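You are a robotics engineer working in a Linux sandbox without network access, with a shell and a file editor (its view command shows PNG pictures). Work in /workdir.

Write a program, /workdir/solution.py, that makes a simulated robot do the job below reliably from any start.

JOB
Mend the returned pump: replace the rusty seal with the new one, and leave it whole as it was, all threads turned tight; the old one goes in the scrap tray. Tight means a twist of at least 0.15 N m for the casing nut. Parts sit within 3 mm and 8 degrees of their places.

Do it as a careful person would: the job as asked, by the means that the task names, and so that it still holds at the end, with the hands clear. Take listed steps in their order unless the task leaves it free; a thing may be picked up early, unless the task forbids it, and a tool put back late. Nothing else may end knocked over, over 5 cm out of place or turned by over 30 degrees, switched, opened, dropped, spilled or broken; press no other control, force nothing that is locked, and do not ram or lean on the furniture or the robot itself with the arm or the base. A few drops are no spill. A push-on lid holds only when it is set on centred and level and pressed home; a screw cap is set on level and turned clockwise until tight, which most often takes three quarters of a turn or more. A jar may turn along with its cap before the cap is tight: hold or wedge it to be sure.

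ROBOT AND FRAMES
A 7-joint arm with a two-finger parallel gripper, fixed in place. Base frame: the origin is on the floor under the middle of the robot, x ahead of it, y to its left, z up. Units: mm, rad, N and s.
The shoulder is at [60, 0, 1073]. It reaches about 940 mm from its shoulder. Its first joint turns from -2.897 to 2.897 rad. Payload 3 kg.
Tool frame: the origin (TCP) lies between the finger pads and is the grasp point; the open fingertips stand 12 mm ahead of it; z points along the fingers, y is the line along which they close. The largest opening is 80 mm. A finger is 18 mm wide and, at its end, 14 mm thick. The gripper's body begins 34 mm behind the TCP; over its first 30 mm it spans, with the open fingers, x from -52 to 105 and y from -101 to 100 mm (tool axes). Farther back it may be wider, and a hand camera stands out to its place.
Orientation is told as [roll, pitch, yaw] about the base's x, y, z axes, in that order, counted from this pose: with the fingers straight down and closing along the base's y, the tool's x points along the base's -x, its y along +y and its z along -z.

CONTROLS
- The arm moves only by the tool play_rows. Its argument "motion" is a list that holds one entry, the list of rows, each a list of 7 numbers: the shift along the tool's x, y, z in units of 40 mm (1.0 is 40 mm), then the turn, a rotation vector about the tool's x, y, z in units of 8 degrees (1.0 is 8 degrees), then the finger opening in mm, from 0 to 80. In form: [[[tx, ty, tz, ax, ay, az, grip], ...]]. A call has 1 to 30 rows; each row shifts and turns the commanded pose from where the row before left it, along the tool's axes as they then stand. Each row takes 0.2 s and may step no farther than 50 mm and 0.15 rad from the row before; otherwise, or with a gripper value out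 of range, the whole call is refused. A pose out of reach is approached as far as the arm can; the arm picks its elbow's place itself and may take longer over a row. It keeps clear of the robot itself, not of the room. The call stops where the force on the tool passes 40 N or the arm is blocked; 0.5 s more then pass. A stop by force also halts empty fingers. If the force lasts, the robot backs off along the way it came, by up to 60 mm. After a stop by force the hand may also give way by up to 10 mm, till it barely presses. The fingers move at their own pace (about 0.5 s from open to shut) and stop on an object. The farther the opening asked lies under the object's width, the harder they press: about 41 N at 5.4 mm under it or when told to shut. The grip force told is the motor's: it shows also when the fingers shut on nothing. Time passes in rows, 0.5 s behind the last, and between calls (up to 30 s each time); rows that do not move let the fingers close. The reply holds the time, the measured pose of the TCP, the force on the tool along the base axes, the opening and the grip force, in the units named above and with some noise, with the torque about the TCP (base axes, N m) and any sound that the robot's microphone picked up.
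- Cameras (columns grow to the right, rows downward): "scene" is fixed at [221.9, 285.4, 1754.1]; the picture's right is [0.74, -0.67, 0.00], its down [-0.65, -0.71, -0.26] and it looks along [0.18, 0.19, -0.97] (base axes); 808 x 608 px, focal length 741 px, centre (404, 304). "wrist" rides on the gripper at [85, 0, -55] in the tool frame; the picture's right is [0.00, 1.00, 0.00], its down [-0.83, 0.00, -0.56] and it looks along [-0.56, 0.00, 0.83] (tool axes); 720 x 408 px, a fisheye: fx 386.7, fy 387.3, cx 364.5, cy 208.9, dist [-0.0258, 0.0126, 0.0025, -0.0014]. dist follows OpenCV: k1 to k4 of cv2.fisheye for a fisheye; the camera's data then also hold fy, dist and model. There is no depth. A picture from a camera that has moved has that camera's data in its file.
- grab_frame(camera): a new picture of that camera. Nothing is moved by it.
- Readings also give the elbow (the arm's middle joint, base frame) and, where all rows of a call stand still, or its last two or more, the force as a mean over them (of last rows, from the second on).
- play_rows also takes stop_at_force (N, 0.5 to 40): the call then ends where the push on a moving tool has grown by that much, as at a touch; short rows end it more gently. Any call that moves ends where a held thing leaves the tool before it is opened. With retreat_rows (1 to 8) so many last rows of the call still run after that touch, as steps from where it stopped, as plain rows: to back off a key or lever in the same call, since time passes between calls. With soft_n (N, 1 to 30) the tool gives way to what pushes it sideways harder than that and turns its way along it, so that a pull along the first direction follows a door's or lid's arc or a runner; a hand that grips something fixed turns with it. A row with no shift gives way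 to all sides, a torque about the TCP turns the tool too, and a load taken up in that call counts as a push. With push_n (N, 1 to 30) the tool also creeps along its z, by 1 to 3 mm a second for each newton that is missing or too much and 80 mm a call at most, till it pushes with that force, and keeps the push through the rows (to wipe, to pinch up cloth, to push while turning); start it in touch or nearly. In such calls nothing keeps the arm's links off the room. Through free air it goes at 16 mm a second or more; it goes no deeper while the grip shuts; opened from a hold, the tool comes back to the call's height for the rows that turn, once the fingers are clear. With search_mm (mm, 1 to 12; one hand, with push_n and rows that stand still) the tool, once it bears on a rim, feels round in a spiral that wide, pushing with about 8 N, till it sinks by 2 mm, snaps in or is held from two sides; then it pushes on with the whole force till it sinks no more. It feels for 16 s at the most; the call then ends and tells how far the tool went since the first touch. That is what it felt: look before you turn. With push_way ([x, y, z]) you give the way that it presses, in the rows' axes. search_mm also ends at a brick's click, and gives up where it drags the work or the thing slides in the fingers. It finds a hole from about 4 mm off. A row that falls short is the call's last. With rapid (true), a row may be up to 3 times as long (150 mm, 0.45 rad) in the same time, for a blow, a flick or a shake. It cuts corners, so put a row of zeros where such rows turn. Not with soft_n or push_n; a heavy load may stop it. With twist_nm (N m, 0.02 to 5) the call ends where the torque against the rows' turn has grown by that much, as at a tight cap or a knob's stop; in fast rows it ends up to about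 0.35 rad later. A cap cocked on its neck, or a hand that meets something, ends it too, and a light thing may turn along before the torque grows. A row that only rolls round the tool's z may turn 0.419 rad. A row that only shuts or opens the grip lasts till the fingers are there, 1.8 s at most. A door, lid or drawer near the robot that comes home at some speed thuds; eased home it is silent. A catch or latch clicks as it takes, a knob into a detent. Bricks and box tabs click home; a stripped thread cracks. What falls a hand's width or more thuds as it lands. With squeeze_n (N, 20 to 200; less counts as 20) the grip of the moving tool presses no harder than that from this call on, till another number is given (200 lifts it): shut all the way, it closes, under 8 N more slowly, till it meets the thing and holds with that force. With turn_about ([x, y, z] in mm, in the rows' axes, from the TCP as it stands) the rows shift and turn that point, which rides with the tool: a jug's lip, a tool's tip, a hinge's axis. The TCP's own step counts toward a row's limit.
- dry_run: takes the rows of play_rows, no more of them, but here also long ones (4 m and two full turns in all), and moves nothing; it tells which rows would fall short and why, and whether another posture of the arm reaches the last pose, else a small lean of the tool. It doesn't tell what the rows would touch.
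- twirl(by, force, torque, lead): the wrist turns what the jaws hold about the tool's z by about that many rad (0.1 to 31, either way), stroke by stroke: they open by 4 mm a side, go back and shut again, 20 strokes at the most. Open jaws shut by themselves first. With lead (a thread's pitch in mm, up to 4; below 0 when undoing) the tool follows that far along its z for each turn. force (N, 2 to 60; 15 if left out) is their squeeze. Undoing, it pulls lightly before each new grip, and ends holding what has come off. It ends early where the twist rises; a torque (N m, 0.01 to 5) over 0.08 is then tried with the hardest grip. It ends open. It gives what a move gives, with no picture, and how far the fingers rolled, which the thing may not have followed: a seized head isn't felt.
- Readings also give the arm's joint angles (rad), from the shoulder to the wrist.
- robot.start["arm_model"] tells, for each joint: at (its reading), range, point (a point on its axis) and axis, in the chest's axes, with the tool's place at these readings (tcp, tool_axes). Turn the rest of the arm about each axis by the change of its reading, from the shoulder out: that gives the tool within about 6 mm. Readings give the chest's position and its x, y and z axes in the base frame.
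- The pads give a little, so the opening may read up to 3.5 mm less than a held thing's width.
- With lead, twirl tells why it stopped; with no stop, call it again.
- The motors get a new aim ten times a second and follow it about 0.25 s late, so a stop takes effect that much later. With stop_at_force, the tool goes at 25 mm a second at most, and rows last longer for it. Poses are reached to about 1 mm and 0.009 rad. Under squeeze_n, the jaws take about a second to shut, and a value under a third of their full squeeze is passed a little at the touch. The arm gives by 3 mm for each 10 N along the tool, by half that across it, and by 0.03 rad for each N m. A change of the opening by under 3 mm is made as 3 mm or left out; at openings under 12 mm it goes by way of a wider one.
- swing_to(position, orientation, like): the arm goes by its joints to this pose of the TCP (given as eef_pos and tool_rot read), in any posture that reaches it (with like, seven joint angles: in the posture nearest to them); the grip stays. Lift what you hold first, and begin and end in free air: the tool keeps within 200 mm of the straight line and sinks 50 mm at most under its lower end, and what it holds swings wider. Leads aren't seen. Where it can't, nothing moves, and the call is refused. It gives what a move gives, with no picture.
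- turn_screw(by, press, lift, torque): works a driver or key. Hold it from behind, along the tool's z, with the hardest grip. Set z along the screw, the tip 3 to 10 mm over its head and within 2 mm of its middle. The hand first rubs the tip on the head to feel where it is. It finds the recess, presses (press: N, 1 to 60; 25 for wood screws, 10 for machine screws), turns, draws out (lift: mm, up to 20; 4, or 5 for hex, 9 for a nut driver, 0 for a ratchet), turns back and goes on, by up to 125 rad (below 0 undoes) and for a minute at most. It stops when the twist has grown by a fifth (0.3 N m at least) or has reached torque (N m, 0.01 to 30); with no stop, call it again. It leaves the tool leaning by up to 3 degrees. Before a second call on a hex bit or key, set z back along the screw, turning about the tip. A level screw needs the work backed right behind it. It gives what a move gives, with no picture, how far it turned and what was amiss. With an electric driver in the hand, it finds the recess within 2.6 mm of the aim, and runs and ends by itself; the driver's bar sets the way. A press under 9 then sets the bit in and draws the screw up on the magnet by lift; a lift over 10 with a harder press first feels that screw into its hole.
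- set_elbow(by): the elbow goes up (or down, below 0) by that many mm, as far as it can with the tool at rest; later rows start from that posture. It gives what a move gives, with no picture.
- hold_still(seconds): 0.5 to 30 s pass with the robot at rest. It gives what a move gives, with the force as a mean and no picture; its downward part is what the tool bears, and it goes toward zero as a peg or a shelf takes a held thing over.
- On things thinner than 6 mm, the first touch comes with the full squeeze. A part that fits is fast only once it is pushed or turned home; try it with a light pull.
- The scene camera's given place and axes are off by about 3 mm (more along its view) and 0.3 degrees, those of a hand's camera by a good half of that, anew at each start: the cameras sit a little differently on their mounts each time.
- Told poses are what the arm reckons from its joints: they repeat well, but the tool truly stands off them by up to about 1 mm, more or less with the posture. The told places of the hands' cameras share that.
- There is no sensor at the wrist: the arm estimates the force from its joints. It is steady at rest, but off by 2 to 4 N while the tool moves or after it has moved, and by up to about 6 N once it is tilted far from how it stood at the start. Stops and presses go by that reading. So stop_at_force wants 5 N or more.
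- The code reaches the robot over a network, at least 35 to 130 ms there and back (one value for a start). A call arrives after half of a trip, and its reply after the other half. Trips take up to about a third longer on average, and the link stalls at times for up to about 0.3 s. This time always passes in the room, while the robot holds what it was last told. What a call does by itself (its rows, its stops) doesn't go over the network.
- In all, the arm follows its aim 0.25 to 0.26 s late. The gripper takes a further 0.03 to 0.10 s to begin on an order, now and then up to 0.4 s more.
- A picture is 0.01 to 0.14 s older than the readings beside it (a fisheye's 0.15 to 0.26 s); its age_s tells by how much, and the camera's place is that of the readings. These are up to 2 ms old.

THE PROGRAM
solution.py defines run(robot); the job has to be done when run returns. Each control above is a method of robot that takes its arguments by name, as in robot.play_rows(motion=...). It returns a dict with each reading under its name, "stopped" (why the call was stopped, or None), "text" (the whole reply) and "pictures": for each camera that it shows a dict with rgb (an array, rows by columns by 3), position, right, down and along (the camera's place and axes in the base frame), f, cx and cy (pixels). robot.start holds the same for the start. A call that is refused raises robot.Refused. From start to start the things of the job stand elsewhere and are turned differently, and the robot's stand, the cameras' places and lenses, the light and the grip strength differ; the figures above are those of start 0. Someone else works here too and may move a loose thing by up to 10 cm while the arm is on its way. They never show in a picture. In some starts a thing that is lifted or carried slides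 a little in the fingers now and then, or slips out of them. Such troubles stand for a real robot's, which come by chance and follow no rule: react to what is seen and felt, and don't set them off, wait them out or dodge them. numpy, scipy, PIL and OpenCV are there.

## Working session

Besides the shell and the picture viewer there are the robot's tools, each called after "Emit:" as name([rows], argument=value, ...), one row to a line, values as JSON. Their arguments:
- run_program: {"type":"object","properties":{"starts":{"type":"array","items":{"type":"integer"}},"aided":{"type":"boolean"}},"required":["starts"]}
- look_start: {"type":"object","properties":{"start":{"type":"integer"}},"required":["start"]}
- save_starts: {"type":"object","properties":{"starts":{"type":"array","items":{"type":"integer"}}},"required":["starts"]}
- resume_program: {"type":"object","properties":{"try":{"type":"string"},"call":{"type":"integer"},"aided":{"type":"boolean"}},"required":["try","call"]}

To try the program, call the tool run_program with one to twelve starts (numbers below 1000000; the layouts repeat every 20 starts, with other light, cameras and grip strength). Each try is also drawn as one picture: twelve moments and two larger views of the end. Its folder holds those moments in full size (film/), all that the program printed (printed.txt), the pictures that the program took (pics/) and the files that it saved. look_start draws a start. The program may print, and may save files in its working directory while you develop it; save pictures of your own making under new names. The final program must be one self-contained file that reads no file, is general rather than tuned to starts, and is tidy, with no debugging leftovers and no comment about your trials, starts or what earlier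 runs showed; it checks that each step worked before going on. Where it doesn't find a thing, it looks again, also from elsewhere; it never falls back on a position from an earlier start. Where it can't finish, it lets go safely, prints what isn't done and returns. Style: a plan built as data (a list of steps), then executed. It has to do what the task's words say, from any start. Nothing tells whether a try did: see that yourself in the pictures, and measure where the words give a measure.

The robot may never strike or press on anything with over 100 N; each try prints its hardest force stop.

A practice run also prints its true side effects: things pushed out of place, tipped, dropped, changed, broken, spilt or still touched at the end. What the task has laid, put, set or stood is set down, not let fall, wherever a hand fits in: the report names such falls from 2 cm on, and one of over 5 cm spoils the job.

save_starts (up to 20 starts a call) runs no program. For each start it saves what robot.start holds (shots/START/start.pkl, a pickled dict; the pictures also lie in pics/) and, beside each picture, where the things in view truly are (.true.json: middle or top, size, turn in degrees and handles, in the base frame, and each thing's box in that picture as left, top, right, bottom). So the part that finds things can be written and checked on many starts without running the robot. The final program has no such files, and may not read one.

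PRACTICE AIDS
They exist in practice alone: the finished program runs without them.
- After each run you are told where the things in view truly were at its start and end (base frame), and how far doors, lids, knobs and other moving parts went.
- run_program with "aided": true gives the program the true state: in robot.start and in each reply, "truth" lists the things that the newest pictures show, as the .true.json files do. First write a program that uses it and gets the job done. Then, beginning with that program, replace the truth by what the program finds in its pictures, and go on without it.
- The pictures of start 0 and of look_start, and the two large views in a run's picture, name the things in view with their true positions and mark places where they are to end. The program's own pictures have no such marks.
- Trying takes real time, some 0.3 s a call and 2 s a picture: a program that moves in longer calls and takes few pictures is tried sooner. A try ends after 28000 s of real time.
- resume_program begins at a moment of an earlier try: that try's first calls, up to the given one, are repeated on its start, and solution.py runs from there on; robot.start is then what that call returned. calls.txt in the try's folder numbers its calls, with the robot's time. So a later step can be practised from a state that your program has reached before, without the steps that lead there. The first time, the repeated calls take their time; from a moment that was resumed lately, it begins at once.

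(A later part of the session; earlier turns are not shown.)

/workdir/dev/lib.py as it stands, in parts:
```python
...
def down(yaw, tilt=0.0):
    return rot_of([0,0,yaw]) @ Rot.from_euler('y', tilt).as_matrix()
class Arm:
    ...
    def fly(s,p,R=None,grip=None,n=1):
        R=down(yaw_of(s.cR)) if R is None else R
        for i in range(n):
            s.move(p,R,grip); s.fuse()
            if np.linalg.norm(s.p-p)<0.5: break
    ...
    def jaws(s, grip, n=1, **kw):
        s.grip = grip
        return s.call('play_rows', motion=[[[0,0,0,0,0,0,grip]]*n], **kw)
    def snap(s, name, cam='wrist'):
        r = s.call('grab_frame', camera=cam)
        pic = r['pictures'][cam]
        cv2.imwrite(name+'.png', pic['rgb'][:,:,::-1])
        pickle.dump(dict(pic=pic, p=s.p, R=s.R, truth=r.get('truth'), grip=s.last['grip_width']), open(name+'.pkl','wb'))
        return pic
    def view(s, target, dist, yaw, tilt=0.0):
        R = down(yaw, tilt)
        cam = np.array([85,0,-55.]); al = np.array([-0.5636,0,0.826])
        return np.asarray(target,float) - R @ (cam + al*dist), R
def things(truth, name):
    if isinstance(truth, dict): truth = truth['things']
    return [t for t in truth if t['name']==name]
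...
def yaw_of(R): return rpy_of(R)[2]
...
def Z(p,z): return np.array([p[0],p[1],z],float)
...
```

View /tmp/m.png

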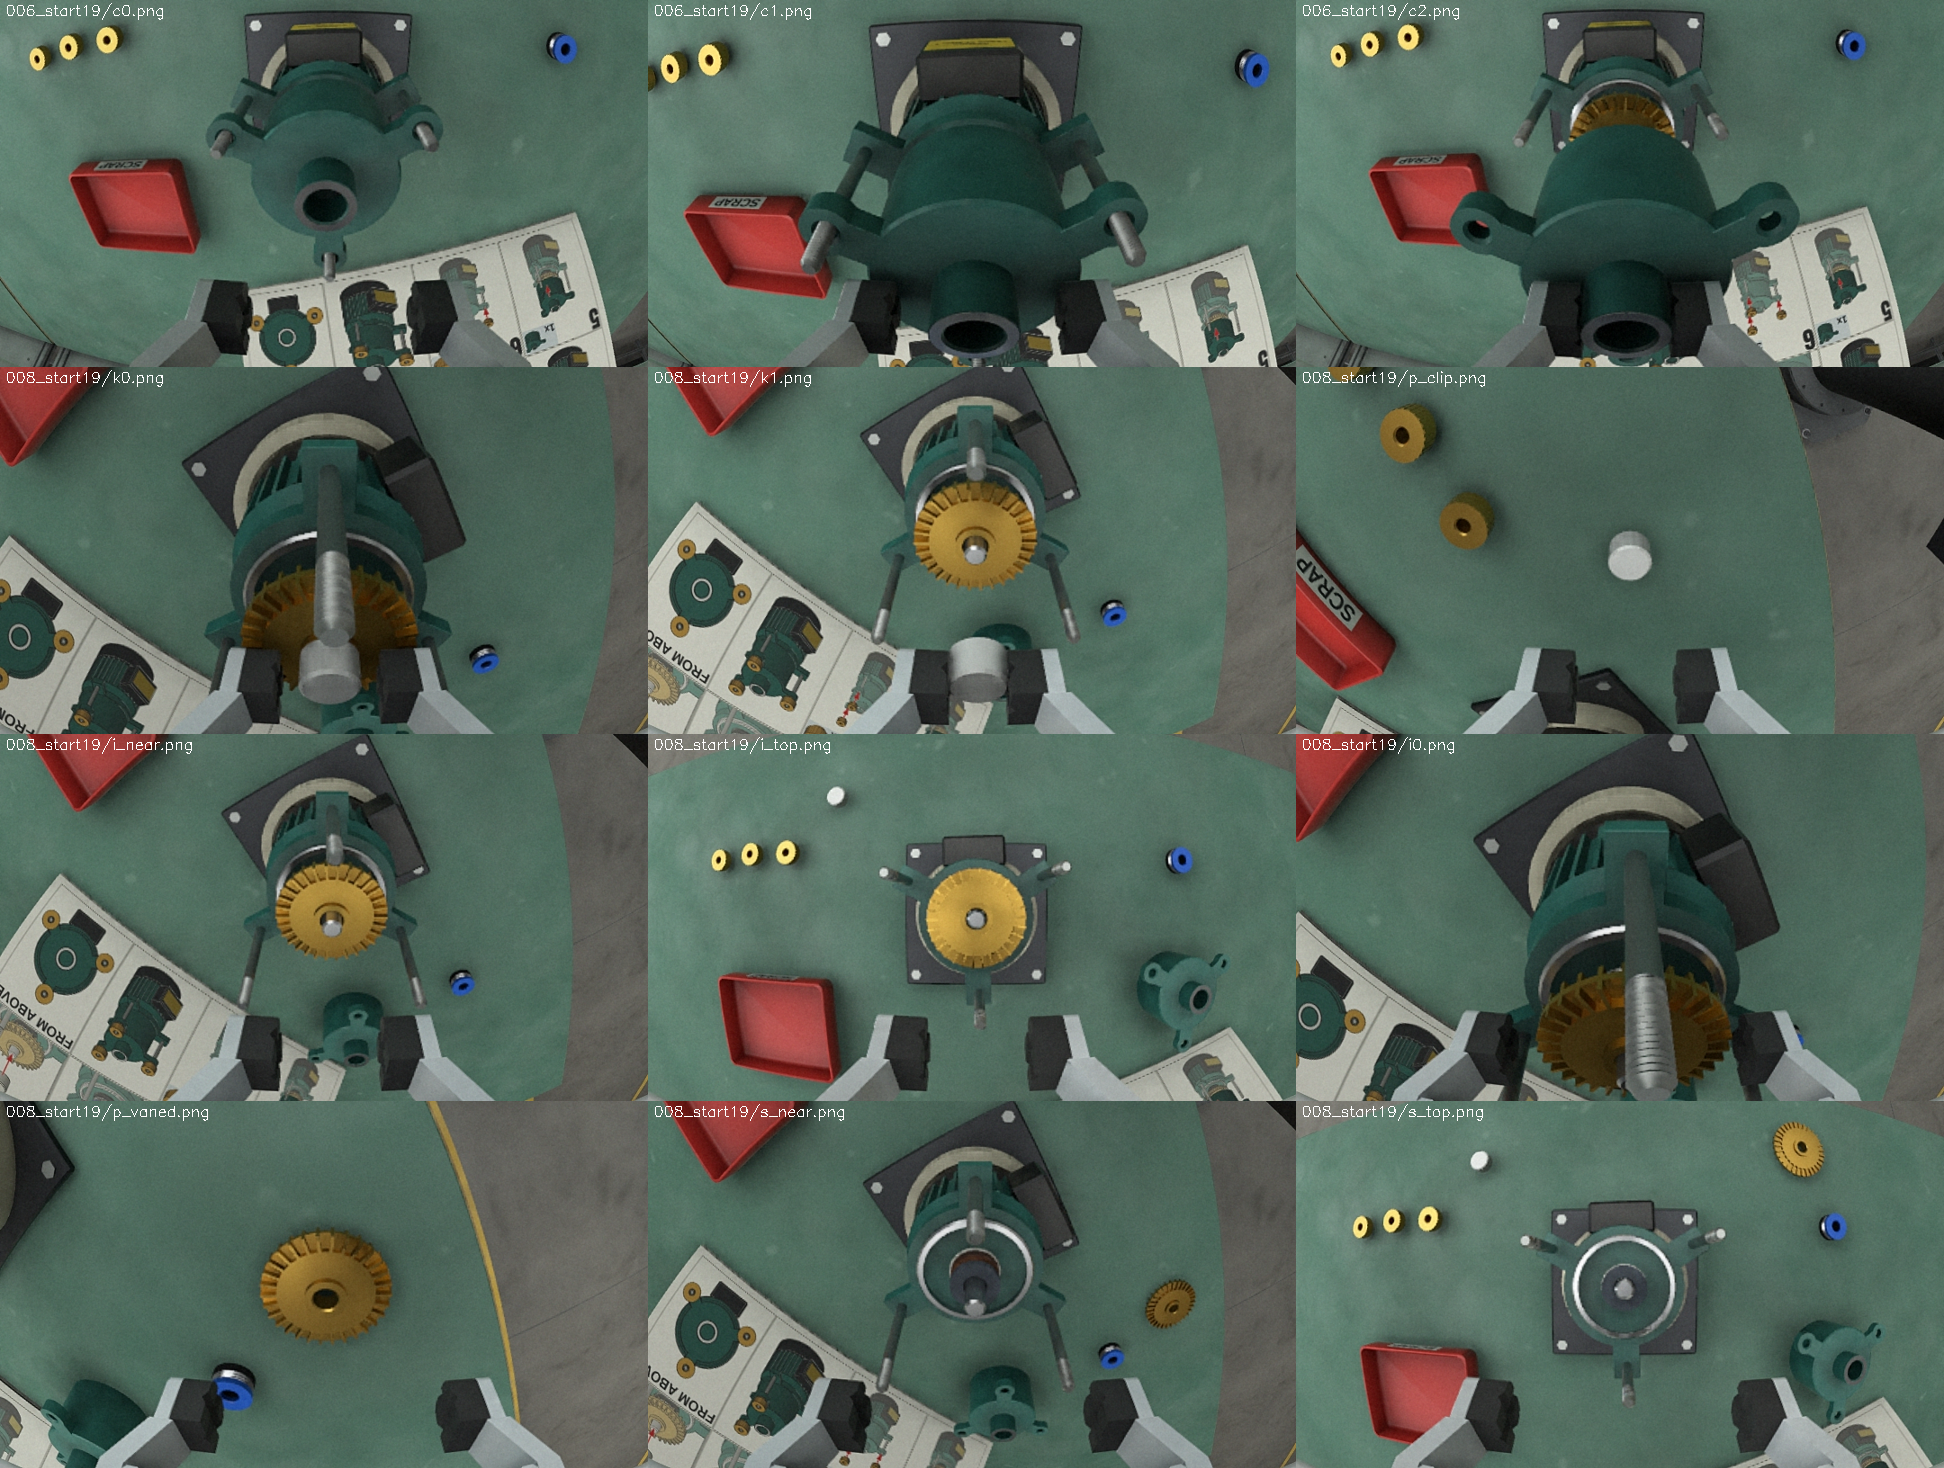

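View /tmp/m2.png

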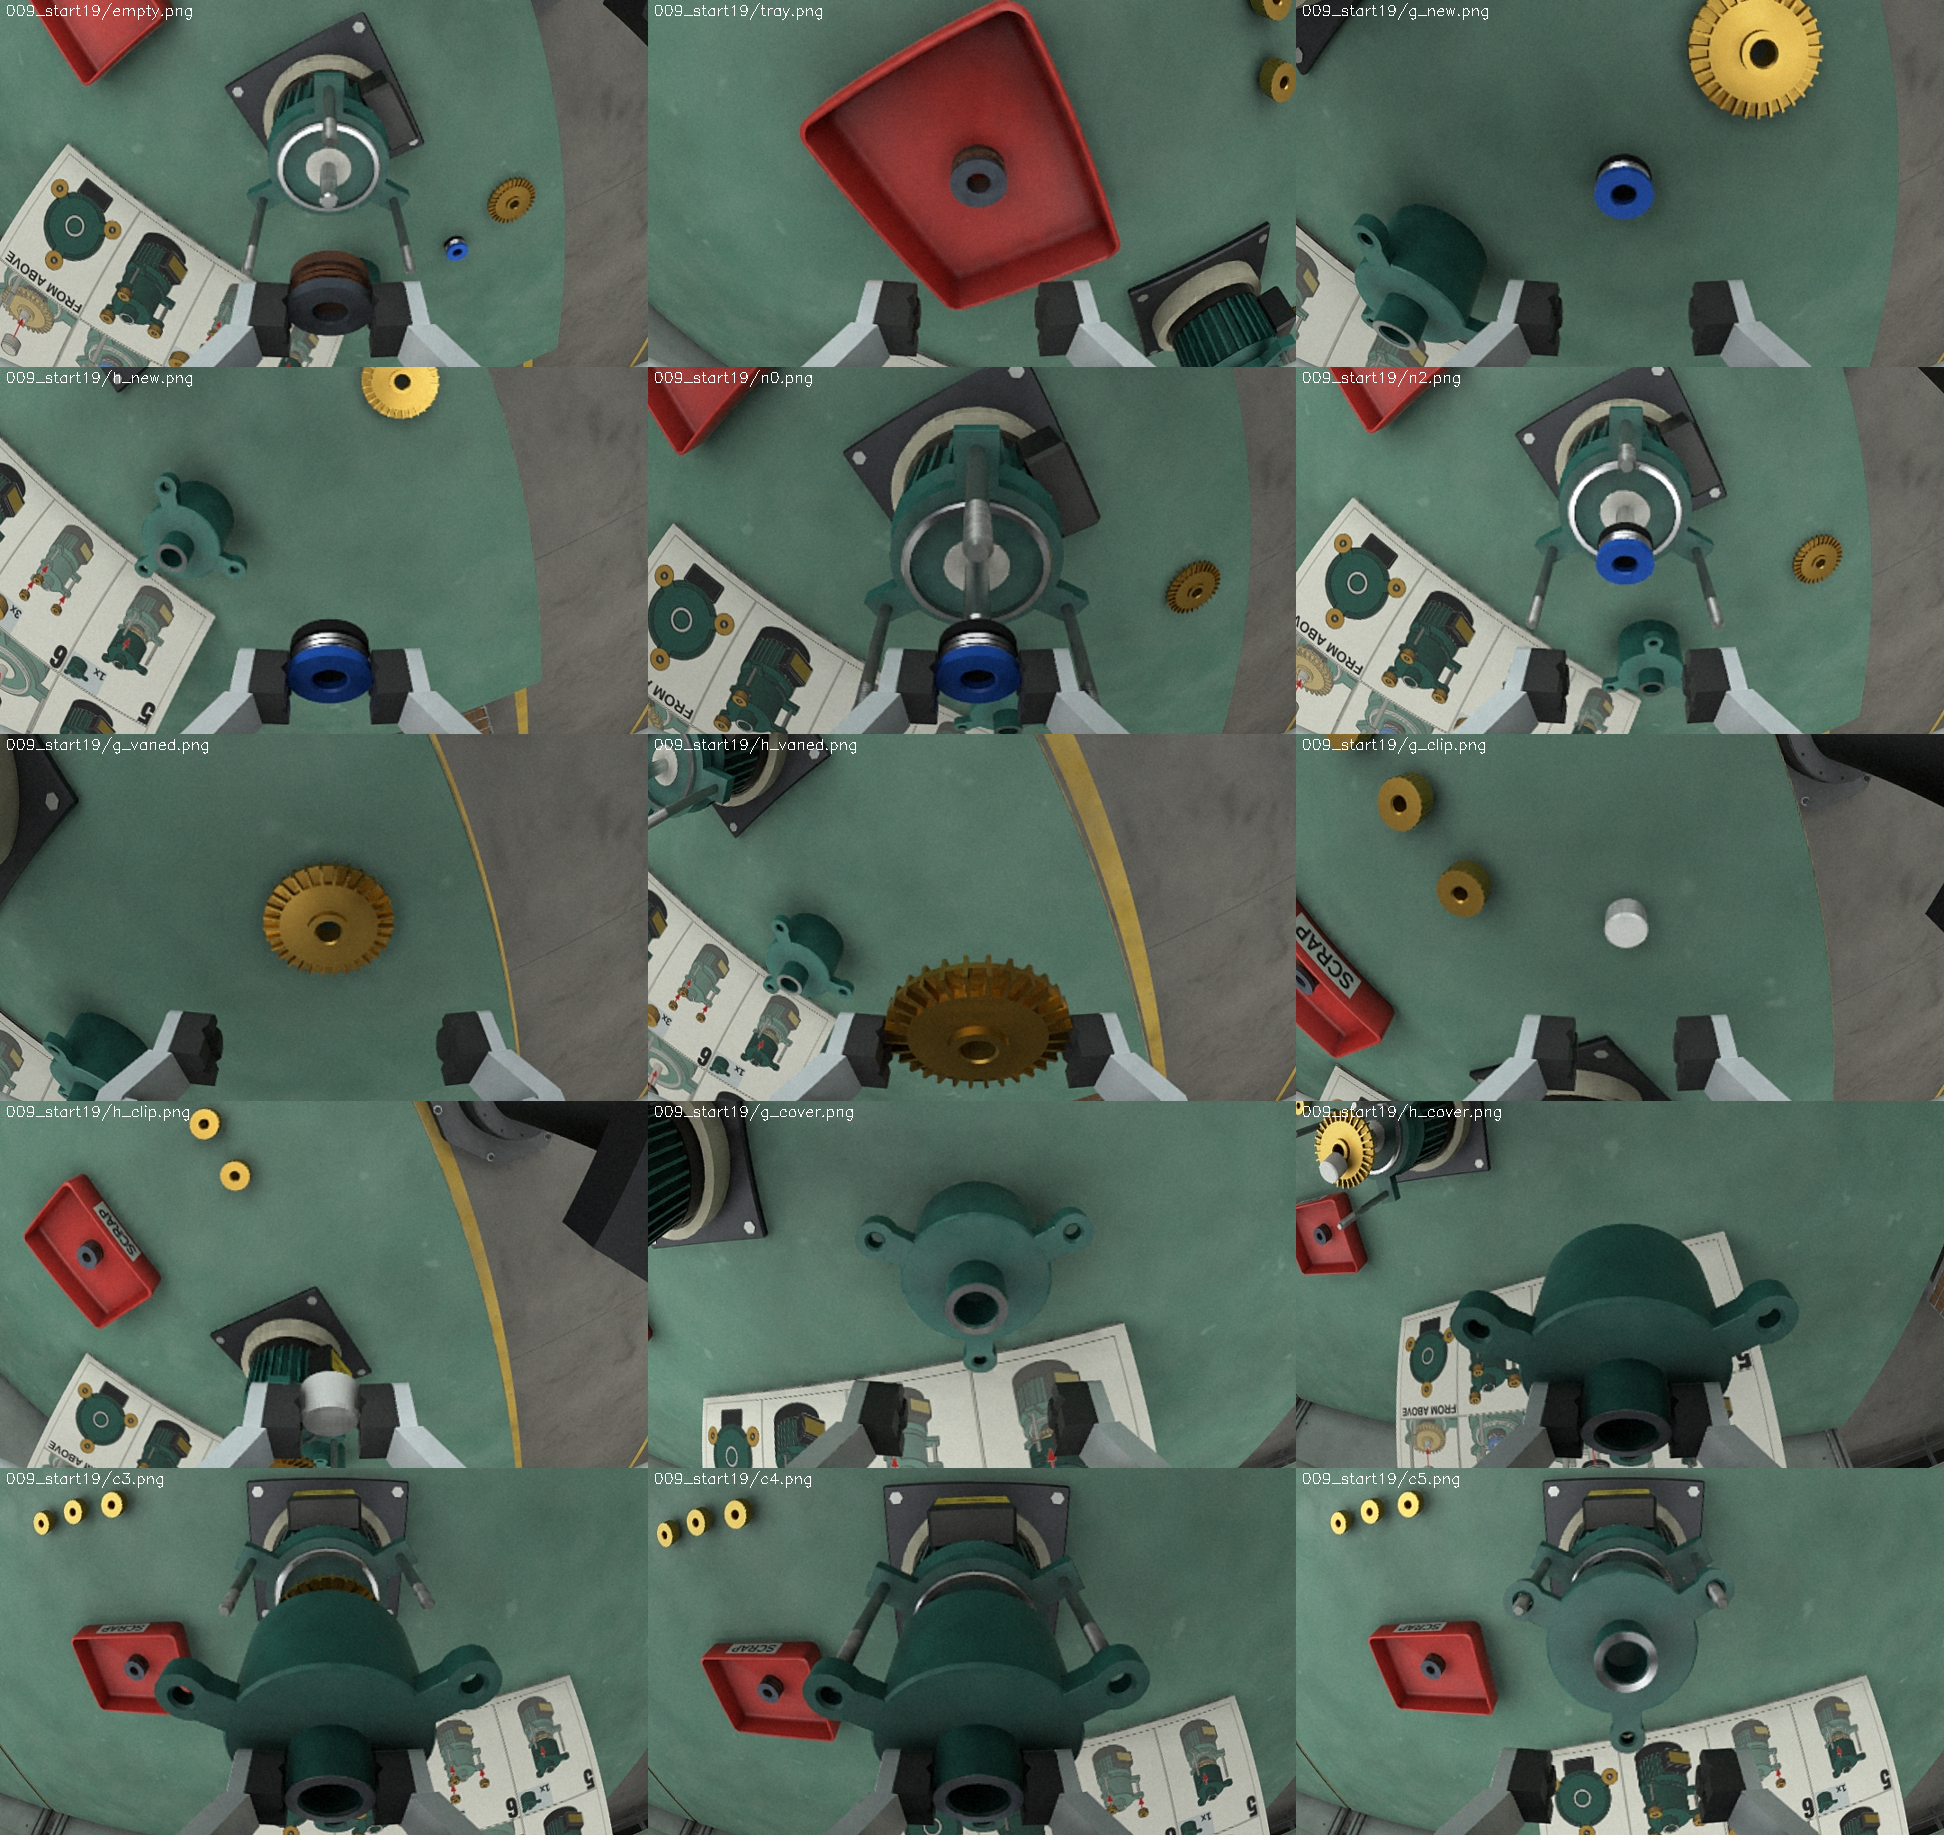

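```bash
cd /workdir; cat > dev/e16.py <<'EOF'
def run(robot):
    a = Arm(robot)
    t0=time.time()
    nuts=[np.array(t['centre'],float) for t in things(a.truth,'casing nut')]
    if len(nuts)<3:
        a.fly(np.array([400,250,1150.]),down(0.5)); a.snap('sc','scene'); a.snap('w')
        nuts=[np.array(t['centre'],float) for t in things(a.truth,'casing nut')]
    c=np.mean(nuts,0); az=np.arctan2(c[1],c[0]-60)
    a.fly(Z(c,1100),down(az)); a.snap('high0'); a.snap('high0s','scene')
    k=0
    for z,ys in ((950,(-1.4,0,1.57,3.0)),(1010,(3.0,1.57,0,-1.4))):
        for y in ys:
            cur=yaw_of(a.cR); tgt=az+y
            a.fly(Z(c,z),down(tgt) if abs(((tgt-cur)+np.pi)%(2*np.pi)-np.pi)<2.5 else a.cR); a.snap('v%d'%k); k+=1
    for y in (-1.4,0,1.57):
        a.fly(*a.view(Z(c,890),190,az+y,0.5)); a.snap('v%d'%k); k+=1
    a.fly(Z(c,1050),down(az)); a.snap('high1')
    a.jaws(0); a.snap('shut')
    print('REAL',t0,time.time())
EOF
cat dev/lib.py dev/e16.py > solution.py
```

```text
(no output)
```

Emit:
run_program(starts=[0,2,6,15], aided=true)

```text
start 0: the program ran to its end; ended at 37 s after 29 calls; force stops 0; side effects: none; picture: runs/019_start0/film.png
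truly, at the start (base frame, mm): new seal middle [388.0, 747.0, 747.0], turned 158.0 degrees; casing cover middle [390.0, 475.0, 862.0], turned -45.0 degrees; casing nut middle [416.0, 501.0, 883.0], turned -45.0 degrees; casing nut middle [335.0, 479.0, 883.0], turned -45.0 degrees; casing nut middle [394.0, 420.0, 883.0], turned -45.0 degrees; scrap top [601.0, 403.0, 744.0], turned -45.0 degrees
truly, at the end (base frame, mm): new seal middle [388.0, 747.0, 747.0], turned 158.0 degrees; casing cover middle [390.0, 475.0, 862.0], turned -45.0 degrees; casing nut middle [416.0, 501.0, 883.0], turned -45.0 degrees; casing nut middle [335.0, 479.0, 883.0], turned -45.0 degrees; casing nut middle [394.0, 420.0, 883.0], turned -45.0 degrees; scrap top [601.0, 403.0, 744.0], turned -45.0 degrees; returned pump middle [382.0, 467.0, 818.0], turned -45.0 degrees; scrap tray middle [601.0, 403.0, 754.0], turned -45.0 degrees; seal change leaflet middle [680.0, 691.0, 873.0], turned -46.0 degrees
03 -0.09] | w: 80.0 | gf: 0.0 | q: [0.086 0.188 0.911 2.082 -0.185 0.946 -2.868]
# 13 grab_frame {'camera': 'wrist'} rows  0.6s ['wrist']
     taken
# 14 play_rows {} rows 11 0.9s []
     t: 18.0 | p: [381.4 467.0 1009.5] | rot: [-0.002 0.0 2.534] | force: [-1.2 0.7 0.0] | m: [-0.18 -0.08 0.05] | w: 80.0 | gf: 0.2 | q: [0.237 0.164 0.754 2.08 -0.14 0.944 -1.468]
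# 15 grab_frame {'camera': 'wrist'} rows  0.7s ['wrist']
     taken
# 16 play_rows {} rows 12 1.0s []
     t: 21.1 | p: [381.5 466.8 1010.5] | rot: [-0.002 -0.005 0.963] | force: [-0.2 1.7 -0.3] | m: [-0.41 0.11 -0.09] | w: 80.0 | gf: 0.0 | q: [0.372 0.143 0.613 2.084 -0.105 0.939 0.079]
# 17 grab_frame {'camera': 'wrist'} rows  0.7s ['wrist']
     taken
# 18 play_rows {} rows 10 0.9s []
     t: 23.7 | p: [381.3 466.8 1010.0] | rot: [0.0 0.003 -0.435] | force: [-0.9 2.1 0.3] | m: [-0.35 -0.16 -0.02] | w: 80.0 | gf: 0.1 | q: [0.475 0.138 0.506 2.08 -0.079 0.942 1.457]
# 19 grab_frame {'camera': 'wrist'} rows  0.7s ['wrist']
     taken
# 20 play_rows {} rows 4 0.7s []
     t: 25.9 | p: [408.1 453.9 989.1] | rot: [0.0 0.497 -0.427] | force: [-1.1 2.3 1.3] | m: [-0.48 0.02 -0.05] | w: 80.0 | gf: 0.1 | q: [0.309 0.291 0.511 1.958 0.365 1.122 1.049]
# 21 grab_frame {'camera': 'wrist'} rows  0.7s ['wrist']
     taken
# 22 play_rows {} rows 10 1.2s []
     t: 29.2 | p: [398.4 491.5 989.6] | rot: [0.002 0.499 0.969] | force: [-0.4 1.2 -0.9] | m: [-0.45 0.04 -0.07] | w: 80.0 | gf: 0.1 | q: [0.52 0.628 0.593 1.447 -0.269 1.669 0.182]
# 23 grab_frame {'camera': 'wrist'} rows  0.8s ['wrist']
     taken
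# 24 play_rows {} rows 12 1.0s []
     t: 32.3 | p: [357.9 483.1 990.7] | rot: [0.004 0.497 2.545] | force: [1.9 1.4 1.6] | m: [-0.19 0.16 0.06] | w: 80.0 | gf: 0.1 | q: [0.377 0.302 0.833 2.011 -0.771 1.192 -0.948]
# 25 grab_frame {'camera': 'wrist'} rows  0.7s ['wrist']
     taken
# 26 play_rows {} rows 12 1.0s []
     t: 35.4 | p: [382.3 466.5 1050.3] | rot: [0.004 0.0 0.967] | force: [-2.1 1.8 0.5] | m: [-0.44 -0.23 -0.05] | w: 80.0 | gf: 0.2 | q: [0.253 0.101 0.73 2.028 -0.075 1.038 0.051]
# 27 grab_frame {'camera': 'wrist'} rows  0.7s ['wrist']
     taken
# 28 play_rows {} rows 1 0.4s []
     t: 36.7 | p: [382.1 466.6 1050.3] | rot: [0.003 0.0 0.969] | force: [-2.1 1.8 0.6] | mean force: [-2.05 1.8 0.58] | m: [-0.45 -0.26 -0.04] | w: 0.0 | gf: 30.2 | q: [0.253 0.101 0.731 2.028 -0.075 1.038 0.051]
# 29 grab_frame {'camera': 'wrist'} rows  0.6s ['wrist']
     taken
REAL 1798975639.7495565 1798975663.6248798

start 2: the program ran to its end; ended at 35 s after 29 calls; force stops 0; side effects: none; picture: runs/019_start2/film.png
truly, at the start (base frame, mm): new seal middle [411.0, 421.0, 747.0], turned 11.0 degrees; casing cover middle [531.0, 404.0, 862.0], turned -45.0 degrees; casing nut middle [557.0, 430.0, 883.0], turned -45.0 degrees; casing nut middle [477.0, 409.0, 883.0], turned -45.0 degrees; casing nut middle [536.0, 350.0, 883.0], turned -45.0 degrees; scrap top [608.0, 299.0, 744.0], turned -127.0 degrees; returned pump middle [523.0, 396.0, 818.0], turned -45.0 degrees
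truly, at the end (base frame, mm): new seal middle [411.0, 421.0, 747.0], turned 11.0 degrees; casing cover middle [531.0, 404.0, 862.0], turned -45.0 degrees; casing nut middle [557.0, 430.0, 883.0], turned -45.0 degrees; casing nut middle [477.0, 409.0, 883.0], turned -45.0 degrees; casing nut middle [536.0, 350.0, 883.0], turned -45.0 degrees; scrap top [608.0, 299.0, 744.0], turned -127.0 degrees; returned pump middle [523.0, 396.0, 818.0], turned -45.0 degrees; scrap tray middle [608.0, 299.0, 754.0], turned -127.0 degrees; seal change leaflet middle [701.0, 693.0, 873.0], turned -29.0 degrees
: [0.06 0.03 0.18] | w: 80.2 | gf: 0.2 | q: [0.314 0.265 0.422 1.909 -0.129 0.995 -2.916]
# 13 grab_frame {'camera': 'wrist'} rows  0.7s ['wrist']
     taken
# 14 play_rows {} rows 11 0.9s []
     t: 17.5 | p: [522.8 396.4 1009.4] | rot: [0.002 -0.003 2.274] | force: [-0.5 0.3 0.5] | m: [0.0 0.13 0.12] | w: 80.2 | gf: 0.1 | q: [0.442 0.251 0.283 1.913 -0.079 0.99 -1.515]
# 15 grab_frame {'camera': 'wrist'} rows  0.8s ['wrist']
     taken
# 16 play_rows {} rows 12 1.1s []
     t: 20.7 | p: [523.8 396.3 1009.3] | rot: [0.003 0.002 0.705] | force: [-0.3 -0.9 1.6] | m: [0.03 0.07 0.22] | w: 80.2 | gf: 0.0 | q: [0.574 0.246 0.14 1.911 -0.037 0.988 0.024]
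# 17 grab_frame {'camera': 'wrist'} rows  0.7s ['wrist']
     taken
# 18 play_rows {} rows 10 0.9s []
     t: 23.3 | p: [523.1 396.3 1010.3] | rot: [-0.002 0.002 -0.697] | force: [0.7 -1.6 -0.5] | m: [0.37 0.07 0.07] | w: 80.2 | gf: 0.0 | q: [0.693 0.243 0.014 1.911 -0.003 0.99 1.407]
# 19 grab_frame {'camera': 'wrist'} rows  0.6s ['wrist']
     taken
# 20 play_rows {} rows 4 0.5s []
     t: 24.9 | p: [546.7 377.5 990.0] | rot: [0.002 0.499 -0.686] | force: [-3.2 -0.4 2.6] | m: [0.14 -0.33 0.0] | w: 80.2 | gf: 0.1 | q: [0.518 0.382 0.014 1.766 0.494 1.22 0.993]
# 21 grab_frame {'camera': 'wrist'} rows  0.6s ['wrist']
     taken
# 22 play_rows {} rows 10 0.9s []
     t: 27.5 | p: [545.6 415.8 989.9] | rot: [0.005 0.499 0.707] | force: [1.7 -0.9 2.1] | m: [0.09 0.1 -0.06] | w: 80.2 | gf: 0.0 | q: [0.607 0.726 0.152 1.168 -0.077 1.752 0.047]
# 23 grab_frame {'camera': 'wrist'} rows  0.8s ['wrist']
     taken
# 24 play_rows {} rows 12 1.0s []
     t: 30.6 | p: [503.4 418.9 989.4] | rot: [-0.002 0.503 2.283] | force: [2.3 -0.4 -0.1] | m: [0.01 0.36 -0.14] | w: 80.2 | gf: 0.1 | q: [0.6 0.339 0.316 1.862 -0.66 1.155 -1.045]
# 25 grab_frame {'camera': 'wrist'} rows  0.7s ['wrist']
     taken
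# 26 play_rows {} rows 12 1.0s []
     t: 33.6 | p: [523.3 395.8 1049.8] | rot: [0.0 0.002 0.703] | force: [0.6 0.2 -1.1] | m: [0.13 0.22 0.03] | w: 80.2 | gf: 0.1 | q: [0.503 0.208 0.22 1.861 -0.052 1.082 0.038]
# 27 grab_frame {'camera': 'wrist'} rows  0.7s ['wrist']
     taken
# 28 play_rows {} rows 1 0.4s []
     t: 34.9 | p: [523.2 395.8 1049.6] | rot: [-0.002 0.004 0.707] | force: [0.5 0.0 -1.0] | mean force: [0.53 0.07 -1.04] | m: [0.15 0.21 -0.01] | w: 0.0 | gf: 20.7 | q: [0.503 0.208 0.22 1.861 -0.052 1.082 0.037]
# 29 grab_frame {'camera': 'wrist'} rows  0.6s ['wrist']
     taken
REAL 1798975639.9677327 1798975663.452723

start 6: the program ran to its end; ended at 36 s after 29 calls; force stops 0; side effects: none; picture: runs/019_start6/film.png
truly, at the start (base frame, mm): new seal middle [748.0, -130.0, 747.0], turned 151.0 degrees; casing cover middle [561.0, -40.0, 862.0], turned -90.0 degrees; casing nut middle [598.0, -40.0, 883.0], turned -90.0 degrees; casing nut middle [526.0, 2.0, 883.0], turned -90.0 degrees; casing nut middle [526.0, -82.0, 883.0], turned -90.0 degrees; scrap top [660.0, -240.0, 744.0], turned -90.0 degrees; returned pump middle [550.0, -40.0, 818.0], turned -90.0 degrees; scrap tray middle [660.0, -240.0, 754.0], turned -90.0 degrees
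truly, at the end (base frame, mm): new seal middle [748.0, -130.0, 747.0], turned 151.0 degrees; casing cover middle [561.0, -40.0, 862.0], turned -90.0 degrees; casing nut middle [598.0, -40.0, 883.0], turned -90.0 degrees; casing nut middle [526.0, 2.0, 883.0], turned -90.0 degrees; casing nut middle [526.0, -82.0, 883.0], turned -90.0 degrees; scrap top [660.0, -240.0, 744.0], turned -90.0 degrees; returned pump middle [550.0, -40.0, 818.0], turned -90.0 degrees; scrap tray middle [660.0, -240.0, 754.0], turned -90.0 degrees; seal change leaflet middle [938.0, -72.0, 873.0], turned -91.0 degrees
 79.9 | gf: 0.0 | q: [0.005 -0.094 -0.084 2.347 -0.01 0.885 -2.991]
# 13 grab_frame {'camera': 'wrist'} rows  0.6s ['wrist']
     taken
# 14 play_rows {} rows 11 0.9s []
     t: 18.7 | p: [549.6 -39.3 1010.1] | rot: [0.001 0.002 1.48] | force: [0.4 -0.3 -3.5] | m: [-0.06 0.2 -0.08] | w: 79.9 | gf: 0.0 | q: [-0.052 -0.091 -0.026 2.344 -0.005 0.892 -1.557]
# 15 grab_frame {'camera': 'wrist'} rows  0.7s ['wrist']
     taken
# 16 play_rows {} rows 12 1.0s []
     t: 21.7 | p: [549.6 -39.2 1009.9] | rot: [0.0 0.002 -0.091] | force: [2.7 -0.8 -3.2] | m: [-0.07 0.51 -0.21] | w: 79.9 | gf: 0.0 | q: [-0.115 -0.091 0.035 2.344 0.005 0.892 0.007]
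# 17 grab_frame {'camera': 'wrist'} rows  0.8s ['wrist']
     taken
# 18 play_rows {} rows 10 0.9s []
     t: 24.5 | p: [549.9 -39.6 1009.9] | rot: [-0.002 0.0 -1.482] | force: [2.5 -2.5 -3.2] | m: [0.1 0.41 -0.25] | w: 79.9 | gf: 0.1 | q: [-0.171 -0.091 0.089 2.342 0.01 0.89 1.395]
# 19 grab_frame {'camera': 'wrist'} rows  0.6s ['wrist']
     taken
# 20 play_rows {} rows 4 0.5s []
     t: 26.1 | p: [552.8 -69.0 989.8] | rot: [-0.002 0.503 -1.485] | force: [1.6 -0.2 -4.9] | m: [0.19 0.18 -0.05] | w: 79.9 | gf: 0.0 | q: [-0.248 0.059 -0.04 2.217 0.522 1.124 0.904]
# 21 grab_frame {'camera': 'wrist'} rows  0.7s ['wrist']
     taken
# 22 play_rows {} rows 11 1.0s []
     t: 28.9 | p: [579.6 -41.9 989.6] | rot: [0.0 0.499 -0.073] | force: [1.9 1.8 -2.3] | m: [-0.49 0.47 0.0] | w: 79.9 | gf: 0.0 | q: [-0.154 0.309 0.082 1.826 -0.023 1.506 0.012]
# 23 grab_frame {'camera': 'wrist'} rows  0.7s ['wrist']
     taken
# 24 play_rows {} rows 12 1.0s []
     t: 31.9 | p: [552.5 -9.9 990.0] | rot: [0.004 0.501 1.492] | force: [0.3 -1.3 -2.0] | m: [-0.15 0.05 -0.13] | w: 79.9 | gf: 0.0 | q: [-0.077 0.01 0.204 2.29 -0.578 1.04 -1.014]
# 25 grab_frame {'camera': 'wrist'} rows  0.8s ['wrist']
     taken
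# 26 play_rows {} rows 12 1.0s []
     t: 35.0 | p: [549.5 -39.5 1050.5] | rot: [0.0 -0.007 -0.084] | force: [1.4 -1.3 -2.7] | m: [-0.07 0.27 -0.29] | w: 79.9 | gf: 0.0 | q: [-0.178 -0.148 0.094 2.297 0.017 0.986 -0.01]
# 27 grab_frame {'camera': 'wrist'} rows  0.8s ['wrist']
     taken
# 28 play_rows {} rows 1 0.4s []
     t: 36.2 | p: [549.4 -39.5 1050.5] | rot: [0.0 -0.007 -0.082] | force: [1.4 -1.3 -2.5] | mean force: [1.43 -1.34 -2.49] | m: [-0.08 0.31 -0.33] | w: 0.0 | gf: 26.5 | q: [-0.178 -0.148 0.094 2.297 0.016 0.986 -0.01]
# 29 grab_frame {'camera': 'wrist'} rows  0.6s ['wrist']
     taken
REAL 1798975638.5961947 1798975661.8974452

start 15: the program ran to its end; ended at 38 s after 29 calls; force stops 0; side effects: none; picture: runs/019_start15/film.png
truly, at the start (base frame, mm): new seal middle [597.0, 331.0, 747.0], turned -11.0 degrees; casing cover middle [531.0, 404.0, 862.0], turned -45.0 degrees; casing nut middle [557.0, 430.0, 883.0], turned -45.0 degrees; casing nut middle [477.0, 409.0, 883.0], turned -45.0 degrees; casing nut middle [536.0, 350.0, 883.0], turned -45.0 degrees; scrap top [742.0, 333.0, 744.0], turned -45.0 degrees; returned pump middle [523.0, 396.0, 818.0], turned -45.0 degrees
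truly, at the end (base frame, mm): new seal middle [597.0, 331.0, 747.0], turned -11.0 degrees; casing cover middle [531.0, 404.0, 862.0], turned -45.0 degrees; casing nut middle [557.0, 430.0, 883.0], turned -45.0 degrees; casing nut middle [477.0, 409.0, 883.0], turned -45.0 degrees; casing nut middle [536.0, 350.0, 883.0], turned -45.0 degrees; scrap top [742.0, 333.0, 744.0], turned -45.0 degrees; returned pump middle [523.0, 396.0, 818.0], turned -45.0 degrees; scrap tray middle [742.0, 333.0, 754.0], turned -45.0 degrees; seal change leaflet middle [801.0, 646.0, 873.0], turned -48.0 degrees
 79.9 | gf: 0.2 | q: [0.618 0.243 0.094 1.913 -0.026 0.986 -2.981]
# 13 grab_frame {'camera': 'wrist'} rows  0.7s ['wrist']
     taken
# 14 play_rows {} rows 11 1.0s []
     t: 18.9 | p: [523.6 395.8 1010.6] | rot: [-0.002 -0.003 2.269] | force: [-1.5 0.7 -3.4] | m: [-0.05 -0.24 -0.13] | w: 79.9 | gf: 0.1 | q: [0.716 0.241 -0.01 1.915 0.007 0.986 -1.567]
# 15 grab_frame {'camera': 'wrist'} rows  0.8s ['wrist']
     taken
# 16 play_rows {} rows 12 1.0s []
     t: 22.1 | p: [522.9 396.3 1010.2] | rot: [0.004 0.0 0.707] | force: [0.3 -2.2 -3.7] | m: [0.26 0.02 -0.1] | w: 79.9 | gf: 0.0 | q: [0.888 0.246 -0.194 1.913 0.061 0.988 -0.04]
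# 17 grab_frame {'camera': 'wrist'} rows  0.8s ['wrist']
     taken
# 18 play_rows {} rows 10 0.9s []
     t: 24.9 | p: [523.3 396.0 1010.1] | rot: [-0.002 0.002 -0.697] | force: [-0.4 0.2 -0.6] | m: [0.15 -0.09 -0.1] | w: 79.9 | gf: 0.0 | q: [0.99 0.255 -0.304 1.909 0.093 0.993 1.342]
# 19 grab_frame {'camera': 'wrist'} rows  0.7s ['wrist']
     taken
# 20 play_rows {} rows 4 0.5s []
     t: 26.5 | p: [546.5 377.9 990.7] | rot: [-0.003 0.501 -0.694] | force: [-1.5 1.6 -1.9] | m: [-0.06 -0.12 -0.3] | w: 79.9 | gf: 0.0 | q: [0.773 0.398 -0.278 1.754 0.6 1.269 0.937]
# 21 grab_frame {'camera': 'wrist'} rows  0.7s ['wrist']
     taken
# 22 play_rows {} rows 11 1.0s []
     t: 29.5 | p: [546.4 415.4 990.2] | rot: [0.0 0.501 0.707] | force: [1.2 -3.1 -2.6] | m: [0.29 0.13 -0.23] | w: 79.9 | gf: 0.1 | q: [0.773 0.726 -0.101 1.162 0.056 1.756 -0.031]
# 23 grab_frame {'camera': 'wrist'} rows  0.9s ['wrist']
     taken
# 24 play_rows {} rows 12 1.1s []
     t: 32.7 | p: [503.6 418.6 990.2] | rot: [0.004 0.496 2.281] | force: [0.8 1.0 -2.4] | m: [-0.02 -0.01 -0.09] | w: 79.9 | gf: 0.1 | q: [0.866 0.323 0.019 1.866 -0.555 1.117 -1.107]
# 25 grab_frame {'camera': 'wrist'} rows  0.7s ['wrist']
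     taken
# 26 play_rows {} rows 12 1.1s []
     t: 35.9 | p: [523.9 395.3 1050.7] | rot: [0.003 0.002 0.703] | force: [-0.3 -0.3 -4.6] | m: [0.16 0.01 -0.18] | w: 79.9 | gf: 0.1 | q: [0.766 0.202 -0.066 1.859 0.019 1.082 -0.01]
# 27 grab_frame {'camera': 'wrist'} rows  0.8s ['wrist']
     taken
# 28 play_rows {} rows 1 0.5s []
     t: 37.3 | p: [523.9 395.4 1050.5] | rot: [0.004 0.002 0.707] | force: [-0.3 -0.4 -4.5] | mean force: [-0.25 -0.31 -4.55] | m: [0.18 0.01 -0.2] | w: 0.0 | gf: 16.3 | q: [0.766 0.202 -0.066 1.859 0.017 1.084 -0.012]
# 29 grab_frame {'camera': 'wrist'} rows  0.6s ['wrist']
     taken
REAL 1798975640.0542302 1798975664.002009
```

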